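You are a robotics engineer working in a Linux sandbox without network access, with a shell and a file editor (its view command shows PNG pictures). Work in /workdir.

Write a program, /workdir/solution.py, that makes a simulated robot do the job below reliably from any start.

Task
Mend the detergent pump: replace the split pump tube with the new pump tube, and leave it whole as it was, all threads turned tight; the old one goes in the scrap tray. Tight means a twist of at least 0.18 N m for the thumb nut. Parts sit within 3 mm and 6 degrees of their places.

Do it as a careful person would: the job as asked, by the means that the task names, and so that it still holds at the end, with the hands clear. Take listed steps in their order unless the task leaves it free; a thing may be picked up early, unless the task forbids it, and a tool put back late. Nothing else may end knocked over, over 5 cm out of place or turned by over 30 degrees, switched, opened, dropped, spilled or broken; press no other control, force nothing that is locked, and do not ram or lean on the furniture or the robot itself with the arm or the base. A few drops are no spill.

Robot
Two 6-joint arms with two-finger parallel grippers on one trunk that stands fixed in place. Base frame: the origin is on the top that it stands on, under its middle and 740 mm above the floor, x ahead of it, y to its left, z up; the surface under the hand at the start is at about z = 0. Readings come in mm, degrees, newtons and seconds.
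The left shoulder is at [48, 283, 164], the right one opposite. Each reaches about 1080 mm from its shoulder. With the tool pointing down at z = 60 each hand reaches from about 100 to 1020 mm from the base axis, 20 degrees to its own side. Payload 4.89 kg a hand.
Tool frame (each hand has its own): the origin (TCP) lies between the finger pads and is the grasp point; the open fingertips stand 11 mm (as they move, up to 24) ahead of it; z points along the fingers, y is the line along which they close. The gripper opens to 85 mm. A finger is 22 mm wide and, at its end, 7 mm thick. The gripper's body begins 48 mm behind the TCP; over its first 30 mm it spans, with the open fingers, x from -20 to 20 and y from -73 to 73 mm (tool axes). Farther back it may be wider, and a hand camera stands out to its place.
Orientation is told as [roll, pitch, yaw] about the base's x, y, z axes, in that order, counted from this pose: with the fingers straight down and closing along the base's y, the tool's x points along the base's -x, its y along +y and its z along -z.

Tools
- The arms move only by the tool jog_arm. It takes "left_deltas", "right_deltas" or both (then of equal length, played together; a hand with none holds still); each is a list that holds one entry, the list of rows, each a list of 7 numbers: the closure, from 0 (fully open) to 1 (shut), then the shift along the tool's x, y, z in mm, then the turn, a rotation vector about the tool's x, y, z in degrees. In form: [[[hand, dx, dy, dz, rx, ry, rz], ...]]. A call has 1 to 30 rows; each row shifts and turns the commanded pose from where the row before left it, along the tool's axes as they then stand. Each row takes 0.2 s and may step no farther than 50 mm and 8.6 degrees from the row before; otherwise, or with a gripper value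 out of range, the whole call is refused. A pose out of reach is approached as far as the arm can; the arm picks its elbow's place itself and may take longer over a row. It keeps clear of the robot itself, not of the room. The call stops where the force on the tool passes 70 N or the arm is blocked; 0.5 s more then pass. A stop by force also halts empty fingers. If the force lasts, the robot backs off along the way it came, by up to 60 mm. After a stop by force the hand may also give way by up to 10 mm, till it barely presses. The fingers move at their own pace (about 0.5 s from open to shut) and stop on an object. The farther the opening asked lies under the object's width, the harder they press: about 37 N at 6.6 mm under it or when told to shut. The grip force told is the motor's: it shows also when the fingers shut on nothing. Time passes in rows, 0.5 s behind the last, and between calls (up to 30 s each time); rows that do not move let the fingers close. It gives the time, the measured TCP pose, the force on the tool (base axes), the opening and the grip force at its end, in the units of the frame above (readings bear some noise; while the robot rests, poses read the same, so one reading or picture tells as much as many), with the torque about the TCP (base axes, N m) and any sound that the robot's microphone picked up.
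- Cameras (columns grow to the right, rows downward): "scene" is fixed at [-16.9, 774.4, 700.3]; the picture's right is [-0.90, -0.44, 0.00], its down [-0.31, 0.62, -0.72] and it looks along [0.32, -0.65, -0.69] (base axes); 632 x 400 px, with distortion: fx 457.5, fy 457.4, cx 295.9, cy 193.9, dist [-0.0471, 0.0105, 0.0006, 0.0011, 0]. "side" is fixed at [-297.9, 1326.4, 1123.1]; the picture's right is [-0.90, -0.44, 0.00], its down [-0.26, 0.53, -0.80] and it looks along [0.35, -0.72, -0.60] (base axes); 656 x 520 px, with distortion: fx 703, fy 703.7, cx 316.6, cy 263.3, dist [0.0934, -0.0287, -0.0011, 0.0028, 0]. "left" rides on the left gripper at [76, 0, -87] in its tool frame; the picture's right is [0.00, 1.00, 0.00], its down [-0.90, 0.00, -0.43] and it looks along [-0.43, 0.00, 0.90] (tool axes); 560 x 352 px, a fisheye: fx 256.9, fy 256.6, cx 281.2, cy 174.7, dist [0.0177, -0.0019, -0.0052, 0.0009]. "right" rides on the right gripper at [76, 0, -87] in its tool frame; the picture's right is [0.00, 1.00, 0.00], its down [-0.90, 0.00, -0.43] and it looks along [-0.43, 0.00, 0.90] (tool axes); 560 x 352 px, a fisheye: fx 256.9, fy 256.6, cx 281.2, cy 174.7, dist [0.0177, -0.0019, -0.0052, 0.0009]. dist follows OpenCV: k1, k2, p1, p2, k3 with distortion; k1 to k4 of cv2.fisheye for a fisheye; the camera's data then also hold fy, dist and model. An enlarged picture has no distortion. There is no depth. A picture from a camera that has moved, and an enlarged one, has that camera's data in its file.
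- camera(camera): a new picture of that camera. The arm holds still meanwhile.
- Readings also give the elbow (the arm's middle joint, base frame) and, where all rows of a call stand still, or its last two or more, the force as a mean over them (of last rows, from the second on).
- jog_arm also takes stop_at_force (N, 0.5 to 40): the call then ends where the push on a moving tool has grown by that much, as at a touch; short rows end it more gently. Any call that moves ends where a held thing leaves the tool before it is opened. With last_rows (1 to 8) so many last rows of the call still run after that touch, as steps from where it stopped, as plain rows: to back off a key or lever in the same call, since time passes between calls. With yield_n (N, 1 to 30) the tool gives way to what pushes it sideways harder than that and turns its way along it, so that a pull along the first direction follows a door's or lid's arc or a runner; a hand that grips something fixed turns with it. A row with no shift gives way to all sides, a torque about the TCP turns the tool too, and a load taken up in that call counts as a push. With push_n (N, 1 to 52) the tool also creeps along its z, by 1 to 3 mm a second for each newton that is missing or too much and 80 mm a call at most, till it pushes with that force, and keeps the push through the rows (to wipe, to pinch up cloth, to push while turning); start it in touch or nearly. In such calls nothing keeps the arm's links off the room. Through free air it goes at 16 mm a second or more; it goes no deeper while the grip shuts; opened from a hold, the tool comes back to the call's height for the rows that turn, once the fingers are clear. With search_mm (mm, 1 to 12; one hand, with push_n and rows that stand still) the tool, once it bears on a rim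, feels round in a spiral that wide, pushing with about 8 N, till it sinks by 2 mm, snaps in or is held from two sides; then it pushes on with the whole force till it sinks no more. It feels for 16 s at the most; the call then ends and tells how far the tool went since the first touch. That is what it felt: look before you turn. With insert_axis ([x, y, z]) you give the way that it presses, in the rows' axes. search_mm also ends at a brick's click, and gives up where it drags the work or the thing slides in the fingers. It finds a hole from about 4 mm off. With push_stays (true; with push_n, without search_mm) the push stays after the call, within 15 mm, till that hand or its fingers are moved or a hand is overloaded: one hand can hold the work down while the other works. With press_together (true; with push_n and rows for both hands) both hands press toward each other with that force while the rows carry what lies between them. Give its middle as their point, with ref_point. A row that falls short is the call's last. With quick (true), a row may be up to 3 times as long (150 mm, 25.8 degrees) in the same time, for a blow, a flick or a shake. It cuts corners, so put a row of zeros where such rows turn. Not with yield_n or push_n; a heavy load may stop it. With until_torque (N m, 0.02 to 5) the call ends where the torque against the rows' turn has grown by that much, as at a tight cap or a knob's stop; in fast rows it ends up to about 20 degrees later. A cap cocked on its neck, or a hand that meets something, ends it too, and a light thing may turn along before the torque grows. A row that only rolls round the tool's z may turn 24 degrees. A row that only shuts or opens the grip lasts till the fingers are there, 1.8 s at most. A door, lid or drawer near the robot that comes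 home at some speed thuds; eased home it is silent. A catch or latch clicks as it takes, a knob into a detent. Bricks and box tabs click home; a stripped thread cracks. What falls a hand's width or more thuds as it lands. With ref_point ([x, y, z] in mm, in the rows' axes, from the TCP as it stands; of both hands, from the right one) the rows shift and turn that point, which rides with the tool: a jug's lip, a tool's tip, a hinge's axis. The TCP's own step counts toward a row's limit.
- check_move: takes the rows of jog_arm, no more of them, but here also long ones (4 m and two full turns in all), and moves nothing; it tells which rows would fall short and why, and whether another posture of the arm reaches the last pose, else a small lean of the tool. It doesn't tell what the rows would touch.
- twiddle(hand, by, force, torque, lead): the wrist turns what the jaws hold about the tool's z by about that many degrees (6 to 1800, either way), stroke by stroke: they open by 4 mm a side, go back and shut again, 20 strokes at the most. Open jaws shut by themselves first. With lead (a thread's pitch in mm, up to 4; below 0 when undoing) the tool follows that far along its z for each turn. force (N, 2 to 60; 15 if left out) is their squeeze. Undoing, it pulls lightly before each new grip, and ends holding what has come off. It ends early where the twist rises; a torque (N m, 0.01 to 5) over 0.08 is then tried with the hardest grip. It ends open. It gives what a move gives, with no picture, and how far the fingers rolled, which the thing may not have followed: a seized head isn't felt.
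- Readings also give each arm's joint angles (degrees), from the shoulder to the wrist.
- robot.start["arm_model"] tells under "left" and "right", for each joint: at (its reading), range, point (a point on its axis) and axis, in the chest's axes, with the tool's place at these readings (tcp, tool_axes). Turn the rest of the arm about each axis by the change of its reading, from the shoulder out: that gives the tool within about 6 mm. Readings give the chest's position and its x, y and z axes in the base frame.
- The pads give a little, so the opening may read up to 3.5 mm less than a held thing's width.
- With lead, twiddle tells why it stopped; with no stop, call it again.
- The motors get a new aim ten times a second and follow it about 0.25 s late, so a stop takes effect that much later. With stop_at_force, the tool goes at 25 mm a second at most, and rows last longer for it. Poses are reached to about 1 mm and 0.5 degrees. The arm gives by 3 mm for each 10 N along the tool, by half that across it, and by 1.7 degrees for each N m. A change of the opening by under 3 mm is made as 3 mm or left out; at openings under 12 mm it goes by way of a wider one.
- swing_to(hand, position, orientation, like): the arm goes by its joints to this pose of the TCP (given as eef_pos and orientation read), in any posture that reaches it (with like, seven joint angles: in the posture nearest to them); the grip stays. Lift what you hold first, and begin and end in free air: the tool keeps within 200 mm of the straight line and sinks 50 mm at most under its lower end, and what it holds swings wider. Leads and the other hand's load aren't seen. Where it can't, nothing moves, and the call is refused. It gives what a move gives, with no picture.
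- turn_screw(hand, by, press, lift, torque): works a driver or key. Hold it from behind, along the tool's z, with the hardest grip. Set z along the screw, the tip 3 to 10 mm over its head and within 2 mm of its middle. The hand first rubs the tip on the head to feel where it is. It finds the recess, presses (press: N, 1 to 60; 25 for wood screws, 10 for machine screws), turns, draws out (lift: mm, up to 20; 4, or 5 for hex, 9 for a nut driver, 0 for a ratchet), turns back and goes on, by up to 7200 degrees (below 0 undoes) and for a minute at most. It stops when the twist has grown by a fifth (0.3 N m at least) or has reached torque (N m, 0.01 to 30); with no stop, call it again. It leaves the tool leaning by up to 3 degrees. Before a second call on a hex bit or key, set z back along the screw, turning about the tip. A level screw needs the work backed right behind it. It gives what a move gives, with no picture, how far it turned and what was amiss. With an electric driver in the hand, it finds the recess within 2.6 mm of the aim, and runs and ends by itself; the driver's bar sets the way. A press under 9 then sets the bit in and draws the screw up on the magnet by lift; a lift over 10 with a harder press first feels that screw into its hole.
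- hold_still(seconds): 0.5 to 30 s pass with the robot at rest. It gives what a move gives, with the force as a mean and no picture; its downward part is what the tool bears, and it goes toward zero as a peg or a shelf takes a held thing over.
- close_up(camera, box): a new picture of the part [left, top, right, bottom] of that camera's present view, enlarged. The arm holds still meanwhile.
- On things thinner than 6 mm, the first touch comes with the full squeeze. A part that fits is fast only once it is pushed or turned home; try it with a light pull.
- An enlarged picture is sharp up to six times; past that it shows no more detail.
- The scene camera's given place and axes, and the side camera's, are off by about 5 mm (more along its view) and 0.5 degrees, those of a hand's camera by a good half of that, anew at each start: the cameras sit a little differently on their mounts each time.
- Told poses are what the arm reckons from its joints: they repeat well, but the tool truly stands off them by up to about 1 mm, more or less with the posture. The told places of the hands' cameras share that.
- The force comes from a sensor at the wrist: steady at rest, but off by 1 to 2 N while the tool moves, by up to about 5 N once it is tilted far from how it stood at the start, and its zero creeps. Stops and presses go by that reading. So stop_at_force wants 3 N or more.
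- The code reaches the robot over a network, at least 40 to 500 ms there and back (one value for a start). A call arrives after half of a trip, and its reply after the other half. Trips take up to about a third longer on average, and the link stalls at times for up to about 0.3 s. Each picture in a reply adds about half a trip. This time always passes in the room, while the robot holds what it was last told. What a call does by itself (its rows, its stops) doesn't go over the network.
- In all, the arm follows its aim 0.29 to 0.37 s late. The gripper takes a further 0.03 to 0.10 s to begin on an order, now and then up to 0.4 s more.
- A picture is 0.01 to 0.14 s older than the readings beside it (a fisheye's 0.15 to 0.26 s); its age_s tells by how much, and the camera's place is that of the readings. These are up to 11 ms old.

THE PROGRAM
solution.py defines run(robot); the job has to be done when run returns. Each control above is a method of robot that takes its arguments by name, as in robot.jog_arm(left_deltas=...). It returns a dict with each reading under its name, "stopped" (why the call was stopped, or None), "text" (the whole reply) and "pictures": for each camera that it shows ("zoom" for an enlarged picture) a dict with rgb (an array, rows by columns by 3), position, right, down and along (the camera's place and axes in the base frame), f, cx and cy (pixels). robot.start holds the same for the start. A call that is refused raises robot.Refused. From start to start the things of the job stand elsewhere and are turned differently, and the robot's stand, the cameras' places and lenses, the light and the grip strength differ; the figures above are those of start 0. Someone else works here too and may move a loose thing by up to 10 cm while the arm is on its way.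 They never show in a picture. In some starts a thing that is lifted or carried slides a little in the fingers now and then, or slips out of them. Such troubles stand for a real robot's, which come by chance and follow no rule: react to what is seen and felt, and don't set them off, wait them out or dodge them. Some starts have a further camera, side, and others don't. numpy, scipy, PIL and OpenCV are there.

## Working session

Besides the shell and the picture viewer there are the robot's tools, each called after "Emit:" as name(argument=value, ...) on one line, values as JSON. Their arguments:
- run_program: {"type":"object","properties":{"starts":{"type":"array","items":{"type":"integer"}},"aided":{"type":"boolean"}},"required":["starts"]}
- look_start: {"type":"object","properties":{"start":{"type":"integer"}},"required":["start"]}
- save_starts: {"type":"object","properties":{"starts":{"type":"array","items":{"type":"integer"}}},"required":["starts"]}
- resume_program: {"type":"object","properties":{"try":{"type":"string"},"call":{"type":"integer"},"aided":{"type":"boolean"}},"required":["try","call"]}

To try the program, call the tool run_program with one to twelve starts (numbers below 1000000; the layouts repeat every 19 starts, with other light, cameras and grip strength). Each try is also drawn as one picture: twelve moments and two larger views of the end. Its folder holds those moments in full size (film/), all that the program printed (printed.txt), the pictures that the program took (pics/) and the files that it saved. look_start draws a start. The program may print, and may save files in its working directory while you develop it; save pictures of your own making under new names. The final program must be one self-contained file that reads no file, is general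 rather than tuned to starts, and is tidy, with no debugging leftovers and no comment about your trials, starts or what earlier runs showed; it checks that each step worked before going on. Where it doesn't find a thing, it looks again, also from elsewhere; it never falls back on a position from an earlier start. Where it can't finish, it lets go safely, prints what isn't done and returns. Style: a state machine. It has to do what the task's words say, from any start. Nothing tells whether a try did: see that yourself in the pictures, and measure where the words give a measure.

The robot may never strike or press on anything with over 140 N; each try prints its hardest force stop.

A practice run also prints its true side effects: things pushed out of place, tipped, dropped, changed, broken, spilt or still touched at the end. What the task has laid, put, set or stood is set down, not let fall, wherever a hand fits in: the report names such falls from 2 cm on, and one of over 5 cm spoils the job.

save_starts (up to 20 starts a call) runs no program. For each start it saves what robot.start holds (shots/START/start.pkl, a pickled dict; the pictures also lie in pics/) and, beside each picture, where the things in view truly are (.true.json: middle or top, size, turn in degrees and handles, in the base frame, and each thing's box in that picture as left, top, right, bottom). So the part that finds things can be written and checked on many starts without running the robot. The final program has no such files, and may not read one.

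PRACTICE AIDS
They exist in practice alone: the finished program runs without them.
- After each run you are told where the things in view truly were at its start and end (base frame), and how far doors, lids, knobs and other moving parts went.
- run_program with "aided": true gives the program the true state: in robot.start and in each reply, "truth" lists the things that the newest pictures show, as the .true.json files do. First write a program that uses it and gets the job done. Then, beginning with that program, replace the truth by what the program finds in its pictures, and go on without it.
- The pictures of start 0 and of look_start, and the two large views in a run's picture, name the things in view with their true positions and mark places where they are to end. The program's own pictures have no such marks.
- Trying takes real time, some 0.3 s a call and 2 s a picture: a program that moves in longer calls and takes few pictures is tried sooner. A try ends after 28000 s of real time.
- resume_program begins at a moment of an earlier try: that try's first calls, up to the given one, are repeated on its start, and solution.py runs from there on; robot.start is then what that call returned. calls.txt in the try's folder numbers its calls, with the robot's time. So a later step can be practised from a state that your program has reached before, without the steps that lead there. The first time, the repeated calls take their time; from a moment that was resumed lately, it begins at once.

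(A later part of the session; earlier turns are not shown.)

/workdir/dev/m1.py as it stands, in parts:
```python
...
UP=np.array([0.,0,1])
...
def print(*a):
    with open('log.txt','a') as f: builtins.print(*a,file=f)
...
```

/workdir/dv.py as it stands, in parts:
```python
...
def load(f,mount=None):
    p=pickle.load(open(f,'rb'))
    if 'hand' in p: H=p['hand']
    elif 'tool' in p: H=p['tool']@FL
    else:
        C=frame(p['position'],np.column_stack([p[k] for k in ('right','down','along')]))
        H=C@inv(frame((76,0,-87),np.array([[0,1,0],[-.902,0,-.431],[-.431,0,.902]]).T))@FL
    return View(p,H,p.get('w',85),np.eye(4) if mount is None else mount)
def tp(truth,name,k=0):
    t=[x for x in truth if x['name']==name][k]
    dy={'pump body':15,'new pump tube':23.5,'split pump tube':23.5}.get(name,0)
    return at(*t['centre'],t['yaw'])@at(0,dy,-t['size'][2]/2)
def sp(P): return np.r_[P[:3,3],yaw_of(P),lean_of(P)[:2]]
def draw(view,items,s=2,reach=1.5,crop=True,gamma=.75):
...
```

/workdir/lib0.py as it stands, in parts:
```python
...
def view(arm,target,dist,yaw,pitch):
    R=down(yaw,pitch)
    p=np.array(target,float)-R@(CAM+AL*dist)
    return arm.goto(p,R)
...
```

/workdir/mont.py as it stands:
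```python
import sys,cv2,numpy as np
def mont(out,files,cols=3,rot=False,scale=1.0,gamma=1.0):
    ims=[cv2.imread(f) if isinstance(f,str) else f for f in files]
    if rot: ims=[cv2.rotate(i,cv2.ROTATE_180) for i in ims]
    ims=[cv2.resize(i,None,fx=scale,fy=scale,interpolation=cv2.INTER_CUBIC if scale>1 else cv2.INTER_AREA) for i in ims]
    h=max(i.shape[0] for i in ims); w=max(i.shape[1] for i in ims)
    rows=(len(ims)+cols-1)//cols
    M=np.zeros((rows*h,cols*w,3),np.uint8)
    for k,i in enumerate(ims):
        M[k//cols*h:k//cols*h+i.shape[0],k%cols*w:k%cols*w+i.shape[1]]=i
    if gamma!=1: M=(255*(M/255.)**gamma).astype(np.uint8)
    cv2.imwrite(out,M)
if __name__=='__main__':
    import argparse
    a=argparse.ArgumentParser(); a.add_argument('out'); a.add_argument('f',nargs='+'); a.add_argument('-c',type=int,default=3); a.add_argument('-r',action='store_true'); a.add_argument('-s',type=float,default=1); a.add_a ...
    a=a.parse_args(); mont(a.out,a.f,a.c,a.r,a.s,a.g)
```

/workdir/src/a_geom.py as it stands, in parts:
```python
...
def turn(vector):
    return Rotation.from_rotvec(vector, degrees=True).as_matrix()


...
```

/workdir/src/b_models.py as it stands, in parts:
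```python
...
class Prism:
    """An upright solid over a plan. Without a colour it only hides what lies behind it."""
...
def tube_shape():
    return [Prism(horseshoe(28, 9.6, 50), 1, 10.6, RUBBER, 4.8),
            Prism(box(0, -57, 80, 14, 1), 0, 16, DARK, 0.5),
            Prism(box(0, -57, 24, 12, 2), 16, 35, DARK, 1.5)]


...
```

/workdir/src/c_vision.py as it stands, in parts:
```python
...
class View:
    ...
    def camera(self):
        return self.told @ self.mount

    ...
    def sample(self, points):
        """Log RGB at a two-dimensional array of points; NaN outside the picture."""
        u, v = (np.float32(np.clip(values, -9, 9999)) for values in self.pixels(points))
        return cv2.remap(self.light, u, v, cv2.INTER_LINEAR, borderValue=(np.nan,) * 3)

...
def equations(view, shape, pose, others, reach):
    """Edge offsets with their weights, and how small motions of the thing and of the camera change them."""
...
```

View /workdir/v/a.png

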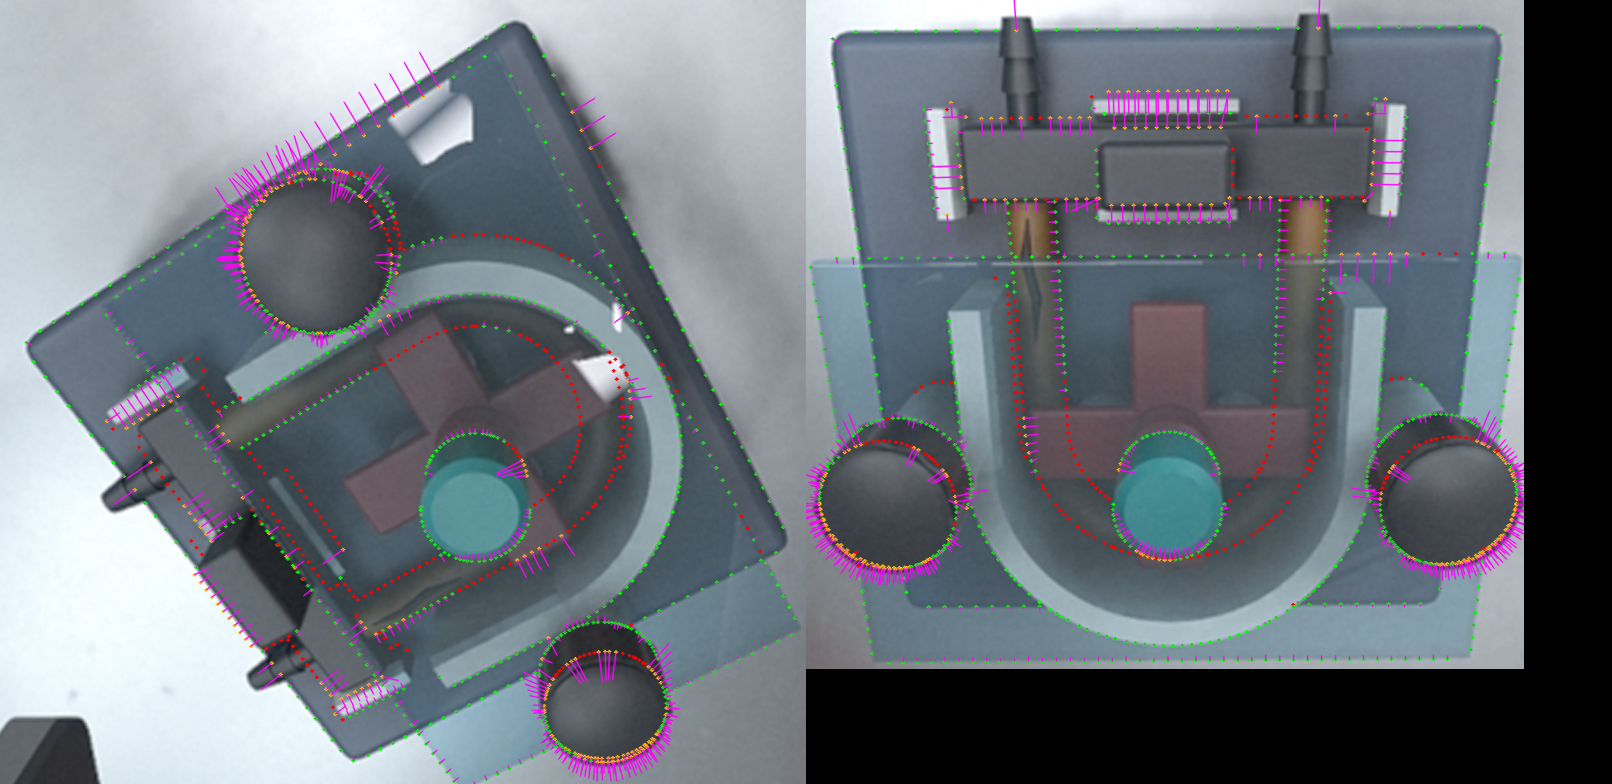

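```bash
cd /workdir && cat > src/d_search.py <<'E'
CELL = 2.5
GRID = np.moveaxis(np.mgrid[0:760:CELL, -620:760:CELL], 0, -1)


def grid_at(height):
    return np.dstack([GRID, np.full(GRID.shape[:2], height)])


def search(shape, views, height, symmetry, count=3):
    """The likeliest level poses of a shape with its foot at this height, as (score, pose)."""
    margin = 48
    rows, columns = np.array(GRID.shape[:2]) - 2 * margin
    yaws = np.arange(0, symmetry, 6)
    scores = np.zeros((len(yaws), rows, columns), np.float32)
    for prism in shape:
        level = grid_at(height + prism.top - prism.fillet)
        nearest = np.argmin([np.linalg.norm(level - view.camera[:3, 3], axis=2) for view in views], axis=0)
        plane = np.float32(np.choose(nearest, [view.sample(level) @ prism.colour for view in views]))
        picks = np.linspace(0, len(prism.points) - 1, min(40, len(prism.points) // 4)).astype(int)
        pairs = np.stack([prism.points[picks] + (prism.fillet + side) * prism.normals[picks] for side in (-3, 4)], 1)
        for score, yaw in zip(scores, yaws):
            for (i, j, _), (k, m, _) in np.rint(pairs @ turn(UP * yaw).T / CELL).astype(int) + margin:
                score += np.fmin(np.fmax(plane[i:i + rows, j:j + columns] - plane[k:k + rows, m:m + columns], -0.5), 1.5)
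    best, found = scores.max(axis=0), []
    for _ in range(count):
        i, j = np.unravel_index(best.argmax(), best.shape)
        found.append((best[i, j], at(*GRID[i + margin, j + margin], height, yaws[scores[:, i, j].argmax()])))
        cv2.circle(best, (int(j), int(i)), 12, -1e9, -1)
    return found


def clutter(view):
    """How sharply the light changes at each cell of the bench."""
    light = cv2.GaussianBlur(view.sample(grid_at(0)), (0, 0), 0.8)
    change = [cv2.Sobel(light, -1, *axis) / 8 for axis in ((1, 0), (0, 1))]
    return np.hypot(*change).max(axis=2)


E
cat > t2.py <<'E'
from dv import *
TUBE=tube_shape()
ims=[]
for s in (0,1,2,4,5,9,10,12,18):
    m=np.eye(4); R=f'runs/007_start{s}/'
    vs=[load(R+f'sv{i}.pkl',m) for i in range(3)]
    tr=sum((v.picture['truth'] for v in vs),[])
    for name,shape,sym,h in (('pump body',PUMP_SHAPE,360,0),('new pump tube',TUBE,360,4),('scrap tray',TRAY_SHAPE,180,0)):
        t=time.time(); f=search(shape,vs,h,sym); T=tp(tr,name)
        print(s,name,round(time.time()-t,1),[round(float(x[0])) for x in f],sp(inv(T)@f[0][1])[:4])
    if s in (0,1,9,18):
        c=[clutter(v) for v in vs]
        ims.append(np.nan_to_num(np.exp(vs[1].sample(grid_at(0)))-25).clip(0,255).astype(np.uint8)[:,:,::-1].copy())
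        for x in (c[1],np.fmin.reduce(c)): ims.append(cv2.applyColorMap((np.nan_to_num(x)/.1*255).clip(0,255).astype(np.uint8),cv2.COLORMAP_JET))
mont('v/a.png',ims,3)
E
python3 t2.py
```

```text
0 pump body 1.2 [117, 75, 60] [ 1.37 -3.41 -0.5  -2.  ]
0 new pump tube 0.6 [92, 57, 55] [-5.67 -2.41 -0.5   1.  ]
0 scrap tray 0.2 [48, 27, 26] [  6.52  -4.33   0.   179.  ]
1 pump body 1.1 [124, 72, 59] [ 7.04 -0.19 -0.5  -3.  ]
1 new pump tube 0.6 [79, 56, 56] [-2.68  2.93 -2.5  -2.  ]
1 scrap tray 0.1 [47, 27, 26] [  6.21  -5.8    0.   177.  ]
2 pump body 1.1 [103, 76, 55] [ 1.47 -0.27 -0.5   0.  ]
2 new pump tube 0.7 [78, 59, 58] [-1.87 -2.08 -2.5   5.  ]
2 scrap tray 0.2 [48, 25, 24] [   3.04   -0.13   -0.   -179.  ]
4 pump body 1.1 [114, 67, 61] [ 0.72 -1.42 -0.5   3.  ]
4 new pump tube 0.7 [94, 54, 53] [ 2.78  6.09 -2.5  -0.  ]
4 scrap tray 0.2 [47, 27, 27] [   4.13   -2.29    0.   -177.  ]
5 pump body 1.1 [95, 73, 58] [ 1.57 -1.26 -0.5   0.  ]
5 new pump tube 0.6 [79, 70, 59] [ 0.82  0.62 -2.5  -2.  ]
5 scrap tray 0.2 [47, 26, 26] [   1.86   -1.67   -0.   -179.  ]
9 pump body 1.3 [117, 70, 66] [ 3.56 -2.98 -0.5   1.  ]
9 new pump tube 0.7 [90, 59, 57] [-5.73 -4.44 -2.5   6.  ]
9 scrap tray 0.2 [47, 27, 25] [   2.44   -6.97    0.   -177.  ]
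10 pump body 1.2 [87, 64, 58] [-1.29  4.94 -0.5  -4.  ]
10 new pump tube 0.6 [78, 60, 54] [ 4.66 -0.36 -2.5   1.  ]
10 scrap tray 0.2 [48, 27, 25] [  -3.21    3.49    0.   -179.  ]
12 pump body 1.1 [106, 67, 62] [ 3.17 -1.14 -0.5   1.  ]
12 new pump tube 0.7 [85, 63, 55] [-0.22 -7.49 -2.5  -1.  ]
12 scrap tray 0.2 [46, 26, 25] [   1.65   -3.2     0.   -179.  ]
18 pump body 1.1 [95, 77, 66] [-1.08 -0.33 -0.5   2.  ]
18 new pump tube 0.7 [75, 61, 58] [-2.94 -1.92 -2.5   5.  ]
18 scrap tray 0.2 [48, 25, 25] [   1.88    1.2     0.   -180.  ]
```

View /workdir/v/a.png

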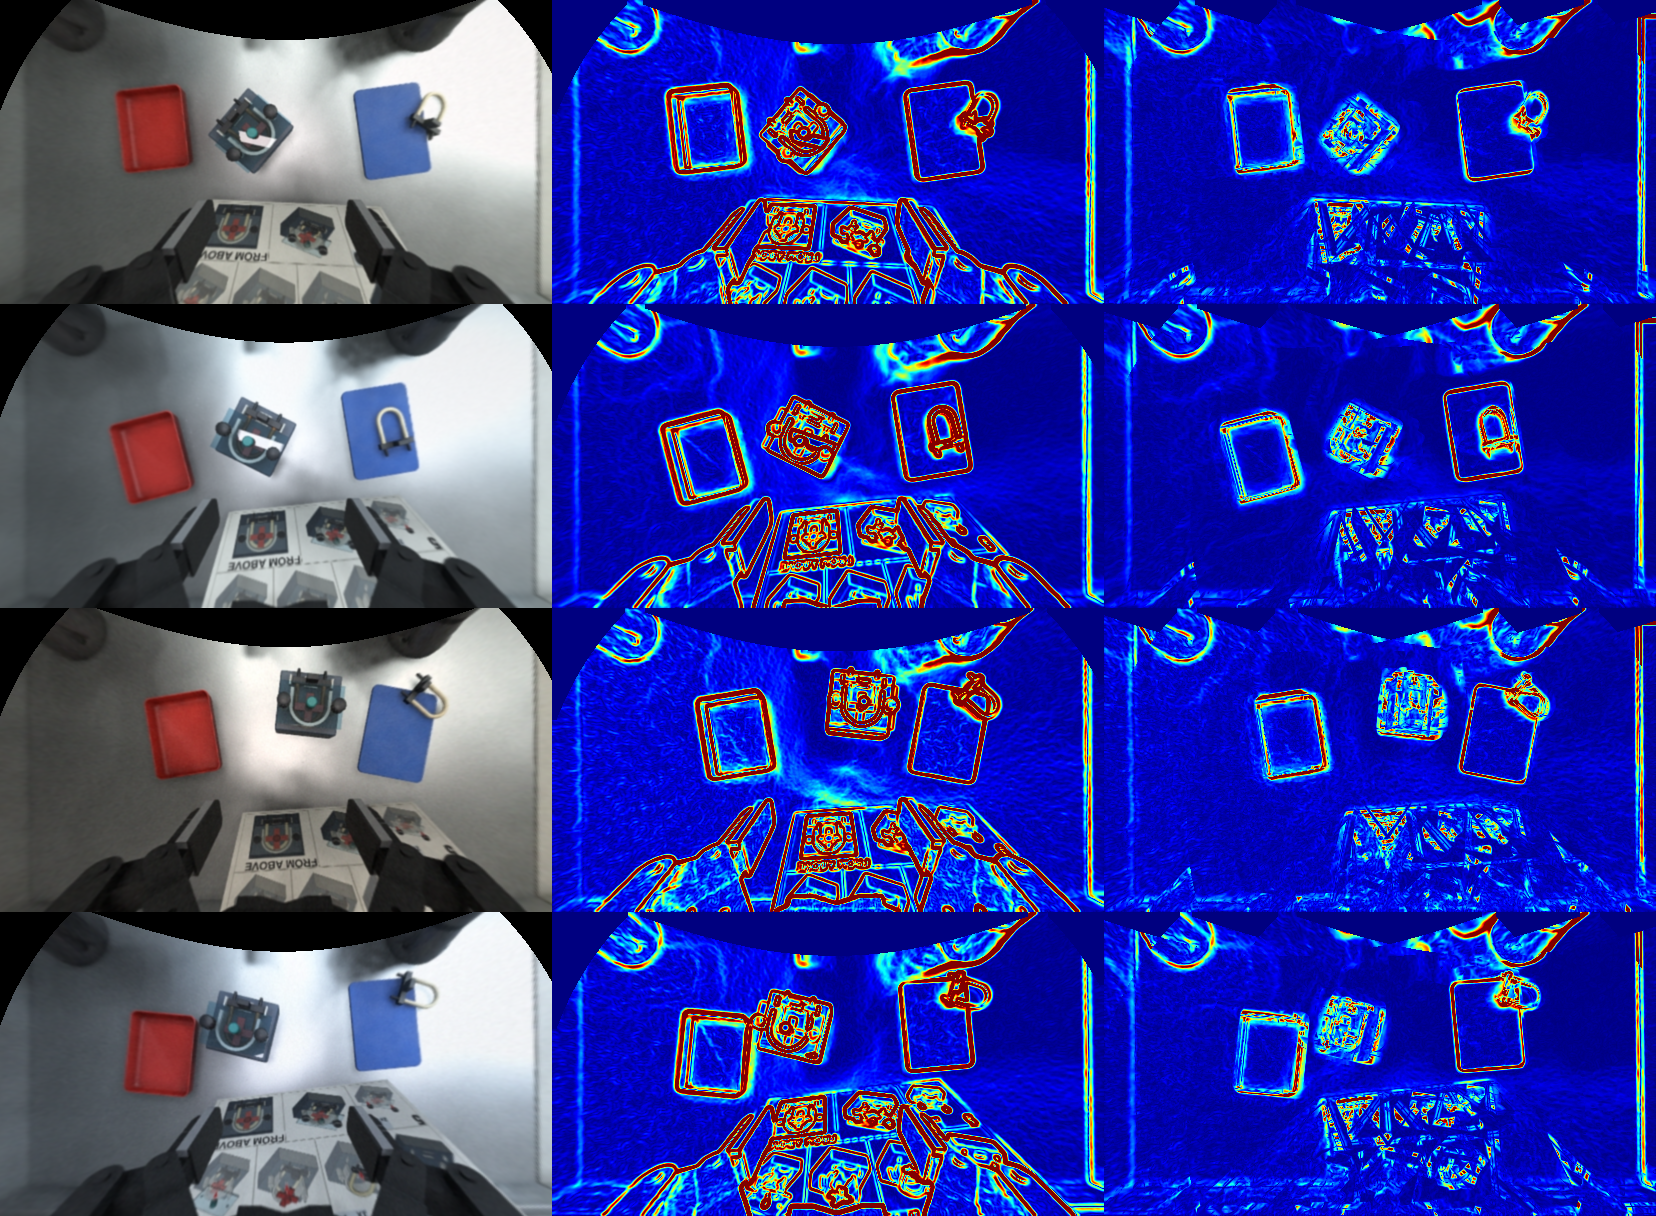

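```bash
cd /workdir && python3 - <<'E'
import pickle,numpy as np
s=pickle.load(open('shots/0/start.pkl','rb'))
m=s['arm_model']['left']
for k,v in m.items(): print(k,np.round(v,2).tolist() if k!='note' else v)
for i in range(19):
    s=pickle.load(open(f'shots/{i}/start.pkl','rb')); print(i,s['left_eef_pos'],s['right_eef_pos'],s['chest position'],end=' | ')
import cv2
a=cv2.imread('shots/0/pics/000_side.png'); b=cv2.imread('shots/0/pics/000_scene.png')
from mont import mont
mont('v/a.png',[a,cv2.resize(b[0:130,40:220],None,fx=4,fy=4,interpolation=cv2.INTER_CUBIC)],2,gamma=.6)
E
```

```text
at [4.97, 7.56, 0.0, 94.03, 101.62, 89.98, 4.98]
range [[-170.0, 170.0], [-95.0, 112.0], [0.0, 0.0], [2.0, 164.0], [-66.0, 273.0], [-170.0, 170.0], [-175.0, 175.0]]
point [[60.0, 420.0, 0.0], [48.0, 282.5, 0.0], [48.0, 282.5, 0.0], [115.1, 408.2, 421.3], [497.7, 374.9, 342.6], [486.7, 248.4, 342.6], [586.3, 239.7, 242.6]]
axis [[0.0, 0.0, -1.0], [0.09, 1.0, 0.0], [0.0, 0.0, 0.0], [0.09, 1.0, 0.0], [-0.09, -1.0, 0.0], [1.0, -0.09, 0.0], [-0.0, 0.0, 1.0]]Traceback (most recent call last):
  File "<stdin>", line 4, in <module>
    return _wrapfunc(a, 'round', decimals=decimals, out=out)
    return _wrapit(obj, method, *args, **kwds)
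    result = getattr(arr, method)(*args, **kwds)
numpy._core._exceptions._UFuncOutputCastingError: Cannot cast ufunc 'multiply' output from dtype('float64') to dtype('bool') with casting rule 'same_kind'
```

View /workdir/v/a.png

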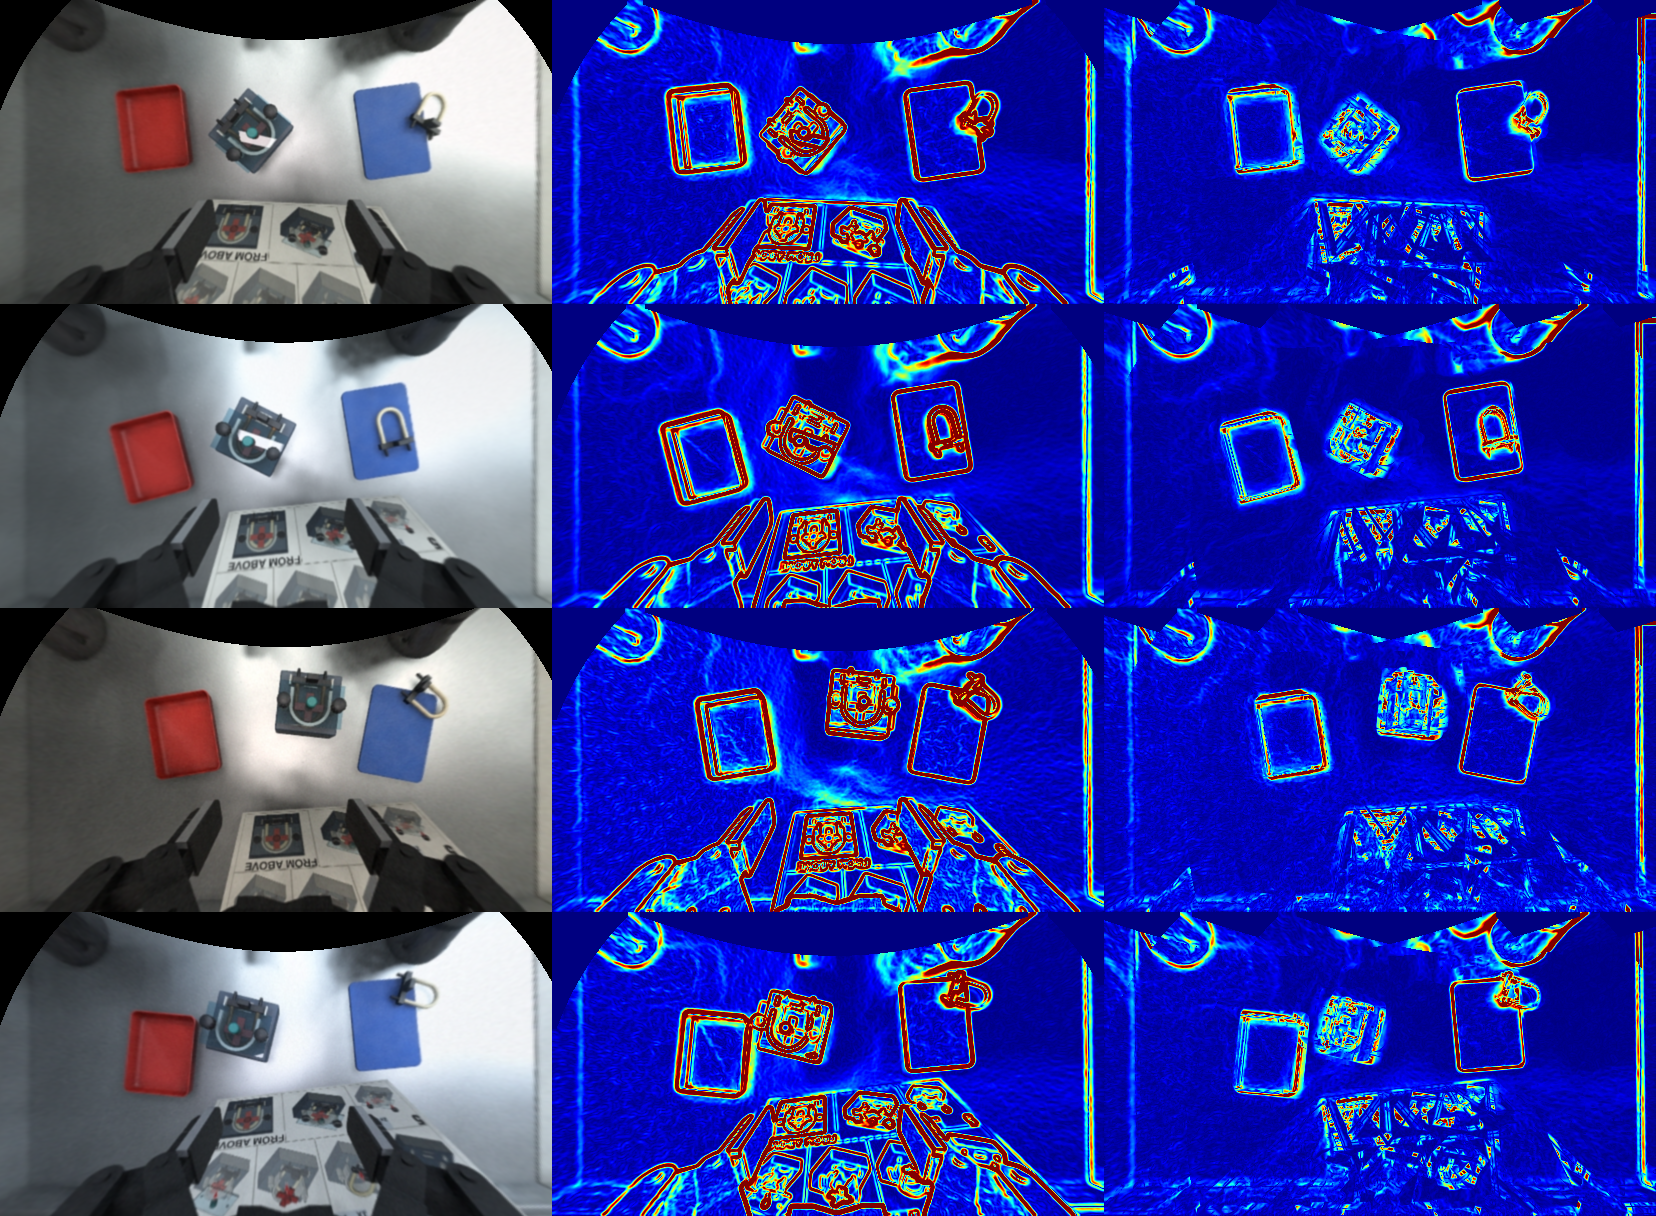

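```bash
cd /workdir && cat > dims.py <<'E'
from dv import *
import functools
@functools.lru_cache(None)
def PR(kind,args,foot,top,col,fillet,spacing):
    return Prism(globals()[kind](*args),foot,top,globals()[col] if col else None,fillet,spacing)
def cost(shape,data,reach=2.):
    n=0;c=0
    for views,P,oth in data:
        for v in views:
            _,d,w=equations(v,shape,P,oth,reach); n+=w.sum(); c+=(w*np.log1p((d/.35)**2).clip(0,3)).sum()
    return c/max(n,1)
def tune(build,par,data,keys=None,steps=(1,.5,.25),refit=None,reach=2.):
    par=dict(par)
    for st in steps:
        for it in range(2):
            if refit: refit(build(**par))
            best=cost(build(**par),data,reach)
            for k in keys or par:
                for sg in (1,-1):
                    ok=False
                    for _ in range(6):
                        q=dict(par); q[k]=round(q[k]+sg*st,3)
                        if k.startswith('f') and q[k]<0: break
                        c=cost(build(**q),data,reach)
                        if c<best-1e-4: best,par,ok=c,q,True
                        else: break
                    if ok: break
        print(st,round(best,3),par,flush=True)
    return par
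def pump(cw,cd,cy,ct,fc,wo,wi,wl,gx,gw,gd,gt,hy1,hy2,hw,hd,ht):
    return [PR('box',(0,cy,cw,cd,3),0,ct,'DARK',fc,4),PR('horseshoe',((wo+wi)/2,wo-wi,wl),56,89,'WHITE',0,2),*(PR('disc',(x,0,9),56,89,'WHITE',0,2) for x in (-52,52)),
      *(PR('box',(s*(gx-gw/2),-57,gw,gd),56,gt,'WHITE',0,2) for s in (-1,1)),*(PR('box',(0,y,hw,hd),56,ht,'WHITE',0,2) for y in (hy1-hd/2,hy2+hd/2))]
PP=dict(cw=134,cd=130,cy=-15,ct=56,fc=2,wo=41.3,wi=35.3,wl=32,gx=46,gw=5,gd=20,gt=70,hy1=-45.25,hy2=-68.75,hw=28,hd=3.5,ht=70)
def nut(r,t1,r2,t2,f2,f1): return [PR('disc',(0,0,r),0,t1,'DARK',f1,1),PR('disc',(0,0,r2),t2-2*f2,t2,'DARK',f2,1)]
def cover(w,d,t,r,kt,fk): return [PR('box',(0,0,w,d),0,t,'GLASS',0,3),PR('disc',(0,0,r),5,kt,'TEAL',fk,1)]
def tube(R,r,z,by,bw,bd,bt,fb,tw,td,tt,ft): return [PR('horseshoe',(R,2*r,57),z-r,z+r,'RUBBER',r,2),PR('box',(0,by,bw,bd,1),0,bt,'DARK',fb,2),PR('box',(0,by,tw,td,2),bt,tt,'DARK',ft,2)]
def rotor(l,w,a0,a1,fa,r,fh): return [PR('box',(0,0,l,w,1.5),a0,a1,'RED',fa,1.5),PR('box',(0,0,w,l,1.5),a0,a1,'RED',fa,1.5),PR('disc',(0,0,r),a1,29,'RED',fh,1.5)]
if __name__=='__main__':
    TUBE=tube_shape(); data=[]
    def oth(T): return [(NUT_SHAPE,T@at(52,0,94)),(NUT_SHAPE,T@at(-52,0,94)),(TUBE,T@at(z=56)),(COVER_SHAPE,T@at(z=89))]
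    for s in (0,1,2,4,5,9,10,12,18):
        m=np.eye(4); R=f'runs/007_start{s}/'
        vs=[load(R+f'pz{i}.pkl',m) for i in range(3)]
        T=tp(load(R+'pf.pkl').picture['truth'],'pump body'); T[2,3]=0
        P,q=fit(PUMP_SHAPE,T,vs,(9,9,.01,.01,.01,9),oth(T),(3,3,3,.3,.3,.3)); data.append([vs,P,oth(P)])
    m=np.eye(4); vs=[load(f'runs/006_start7/body{i}.pkl',m) for i in range(5)]
    P,q=fit(PUMP_SHAPE,at(274,112,0,-89),vs,(9,9,.01,.01,.01,9),[],(3,3,3,.3,.3,.3)); print(sp(P),q,m[:3,3]); bare=[vs,P,[]]
    def refit(shape):
        for d in data+[bare]: d[1],_=fit(shape,d[1],d[0],(9,9,.01,.01,.01,9),d[2],(3,3,3,.05,.05,.05),reaches=(1.5,1.5))
    p=tune(pump,PP,data[:5]+[bare],refit=refit)
    tune(nut,dict(r=13,t1=13,r2=12.5,t2=18,f2=5,f1=.5),[[d[0],d[1]@at(x,0,94),[]] for d in data for x in (52,-52)])
    tune(cover,dict(w=128,d=84,t=5,r=10,kt=22,fk=1),[[d[0],d[1]@at(z=89),d[2][:2]] for d in data])
    tune(rotor,dict(l=60,w=16,a0=12,a1=16,fa=1,r=9,fh=1),[[d[0],fit(ROTOR_SHAPE,d[1]@at(z=58),d[0],(1,1,.01,.01,.01,5),[(PUMP_SHAPE,d[1])]+d[2])[0],[(PUMP_SHAPE,d[1])]+d[2]] for d in data])
    TP=tune(tube,dict(R=28,r=4.8,z=5.8,by=-57,bw=80,bd=14,bt=16,fb=.5,tw=24,td=12,tt=35,ft=1.5),[[d[0],d[1]@at(z=56),[(pump(**p),d[1]),(ROTOR_SHAPE,d[1]@at(z=58))]+d[2][:2]] for d in data])
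    mont('v/a.png',[draw(v,[(pump(**p),bare[1])],1.8) for v in (vs[0],vs[4])],2)
E
time python3 dims.py
```

```text
[272.8  111.68   0.   -89.38   0.     0.  ] 0.6189093990944526 [ 2.4  -0.3   0.02]
1 0.479 {'cw': 134, 'cd': 130, 'cy': -15, 'ct': 56, 'fc': 2, 'wo': 41.3, 'wi': 34.3, 'wl': 32, 'gx': 45, 'gw': 8, 'gd': 22, 'gt': 71, 'hy1': -45.25, 'hy2': -66.75, 'hw': 27, 'hd': 8.5, 'ht': 69}
0.5 0.466 {'cw': 134, 'cd': 130, 'cy': -15, 'ct': 56, 'fc': 2, 'wo': 41.3, 'wi': 34.3, 'wl': 32, 'gx': 45, 'gw': 8.5, 'gd': 21.5, 'gt': 71, 'hy1': -45.25, 'hy2': -66.75, 'hw': 27, 'hd': 9.5, 'ht': 68.0}
0.25 0.446 {'cw': 134, 'cd': 130, 'cy': -15, 'ct': 56.25, 'fc': 2.25, 'wo': 41.3, 'wi': 34.3, 'wl': 32, 'gx': 45, 'gw': 8.25, 'gd': 21.25, 'gt': 71.25, 'hy1': -45.25, 'hy2': -67.0, 'hw': 27.25, 'hd': 10.0, 'ht': 67.25}
1 0.909 {'r': 13, 't1': 15, 'r2': 13.5, 't2': 18, 'f2': 5, 'f1': 0.5}
0.5 0.868 {'r': 13, 't1': 15.5, 'r2': 13.5, 't2': 18, 'f2': 5.5, 'f1': 0.5}
0.25 0.81 {'r': 13, 't1': 15.5, 'r2': 13.25, 't2': 18.75, 'f2': 5.5, 'f1': 0.5}
1 0.65 {'w': 128, 'd': 83, 't': 5, 'r': 10, 'kt': 21, 'fk': 1}
0.5 0.562 {'w': 127.5, 'd': 83.5, 't': 5, 'r': 10, 'kt': 21, 'fk': 1}
0.25 0.558 {'w': 127.5, 'd': 83.5, 't': 5, 'r': 10, 'kt': 21, 'fk': 0.75}
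1 0.211 {'l': 60, 'w': 16, 'a0': 13, 'a1': 16, 'fa': 1, 'r': 8, 'fh': 1}
0.5 0.192 {'l': 60.5, 'w': 16, 'a0': 13.5, 'a1': 16, 'fa': 1, 'r': 8, 'fh': 1}
0.25 0.172 {'l': 60.25, 'w': 16, 'a0': 13.5, 'a1': 16.25, 'fa': 1, 'r': 8, 'fh': 1}
1 0.967 {'R': 28, 'r': 4.8, 'z': 6.8, 'by': -56, 'bw': 78, 'bd': 14, 'bt': 16, 'fb': 2.5, 'tw': 24, 'td': 12, 'tt': 35, 'ft': 1.5}
0.5 0.933 {'R': 28, 'r': 4.8, 'z': 6.8, 'by': -56, 'bw': 79.5, 'bd': 14, 'bt': 16, 'fb': 3.0, 'tw': 24.5, 'td': 12, 'tt': 35.5, 'ft': 2.5}
0.25 0.778 {'R': 28.0, 'r': 4.55, 'z': 7.55, 'by': -56, 'bw': 79.25, 'bd': 14, 'bt': 16.5, 'fb': 3.5, 'tw': 24.5, 'td': 11.75, 'tt': 36.25, 'ft': 2.5}
real	0m56.886s
user	0m56.110s
sys	0m0.393s
```

```bash
cd /workdir && cat > t3.py <<'E'
from dims import *
TUBE=tube_shape(); data=[]
def oth(T): return [(NUT_SHAPE,T@at(52,0,94)),(NUT_SHAPE,T@at(-52,0,94)),(TUBE,T@at(z=56)),(COVER_SHAPE,T@at(z=89))]
TP=dict(R=28,r=4.5,z=7,by=-56,bw=80,bd=14,bt=16,fb=1,tw=24,td=12,tt=35,ft=1.5)
for s in (0,1,2,4,5,9,10,12,18):
    m=np.eye(4); R=f'runs/007_start{s}/'
    vs=[load(R+f'pz{i}.pkl',m) for i in range(3)]
    T=tp(load(R+'pf.pkl').picture['truth'],'pump body'); T[2,3]=0
    P,q=fit(PUMP_SHAPE,T,vs,(9,9,.01,.01,.01,9),oth(T),(3,3,3,.3,.3,.3))
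    vs=[load(R+f+'.pkl',m) for f in ('tz','tf','sv0','sv1')]
    T=tp(vs[1].picture['truth'],'new pump tube')
    P,q=fit(tube(**TP),T,vs,(9,9,5,8,8,9)); print(s,sp(inv(T)@P),round(q,2),[x['tilt'] for x in vs[1].picture['truth'] if x['name'][0]=='n']); data.append([vs,P,[]])
def refit(shape):
    for d in data: d[1],_=fit(shape,d[1],d[0],(9,9,5,8,8,9),reaches=(2,1.5))
TP=tune(tube,TP,data,refit=refit,steps=(.5,.25))
m=np.eye(4); vs=[load(f'runs/006_start7/body{i}.pkl',m) for i in range(5)]
P,q=fit(PUMP_SHAPE,at(274,112,0,-89),vs,(9,9,.01,.01,.01,9),[],(3,3,3,.3,.3,.3))
ts=[load(f'runs/006_start7/tube{i}.pkl',m) for i in range(3)]
P,q=fit(PUMP_SHAPE,P,ts,(9,9,.01,.01,.01,9))
Q,q=fit(tube(**TP),P@at(z=56),ts,(3,3,3,3,3,3),[(PUMP_SHAPE,P)]); print(sp(inv(P)@Q),q)
mont('v/a.png',[draw(data[1][0][0],[(tube(**TP),data[1][1])],2),draw(ts[0],[(PUMP_SHAPE,P),(tube(**TP),Q)],2)],2)
E
python3 t3.py
```

```text
0 [-1.45 -1.84 -2.23  0.59 -5.5   3.77] 0.34 [8]
1 [-0.52 -0.46  0.3   0.52 -0.52 -1.1 ] 0.56 [1]
2 [ 0.13  0.87 -0.06 -0.34 -1.04  0.11] 0.41 [1]
4 [ 0.84 -0.32  2.1  -1.07 -2.03  3.81] 0.51 [1]
5 [ 0.53 -0.54  1.3  -0.34 -1.84  1.89] 0.57 [1]
9 [ 0.45 -1.46  4.53  0.65  2.15 -4.37] 0.39 [1]
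10 [ 1.29  0.74  4.65 -0.16 -0.89 -1.19] 0.5 [1]
12 [-1.68 -0.99  2.02  0.61 -2.58 -2.77] 0.39 [1]
18 [ 0.13 -0.    3.94  0.05  2.82 -3.07] 0.3 [1]
0.5 1.028 {'R': 28, 'r': 5.0, 'z': 6.5, 'by': -56, 'bw': 79.0, 'bd': 14, 'bt': 14.5, 'fb': 1.5, 'tw': 23.5, 'td': 12, 'tt': 35.5, 'ft': 1.5}
0.25 1.009 {'R': 28, 'r': 5.0, 'z': 6.75, 'by': -56, 'bw': 79.5, 'bd': 13.75, 'bt': 13.75, 'fb': 1.25, 'tw': 23.25, 'td': 11.5, 'tt': 35.5, 'ft': 1.25}
[ 0.25  0.11 56.01 -0.22 -0.81  0.55] 0.7604052933073941
```

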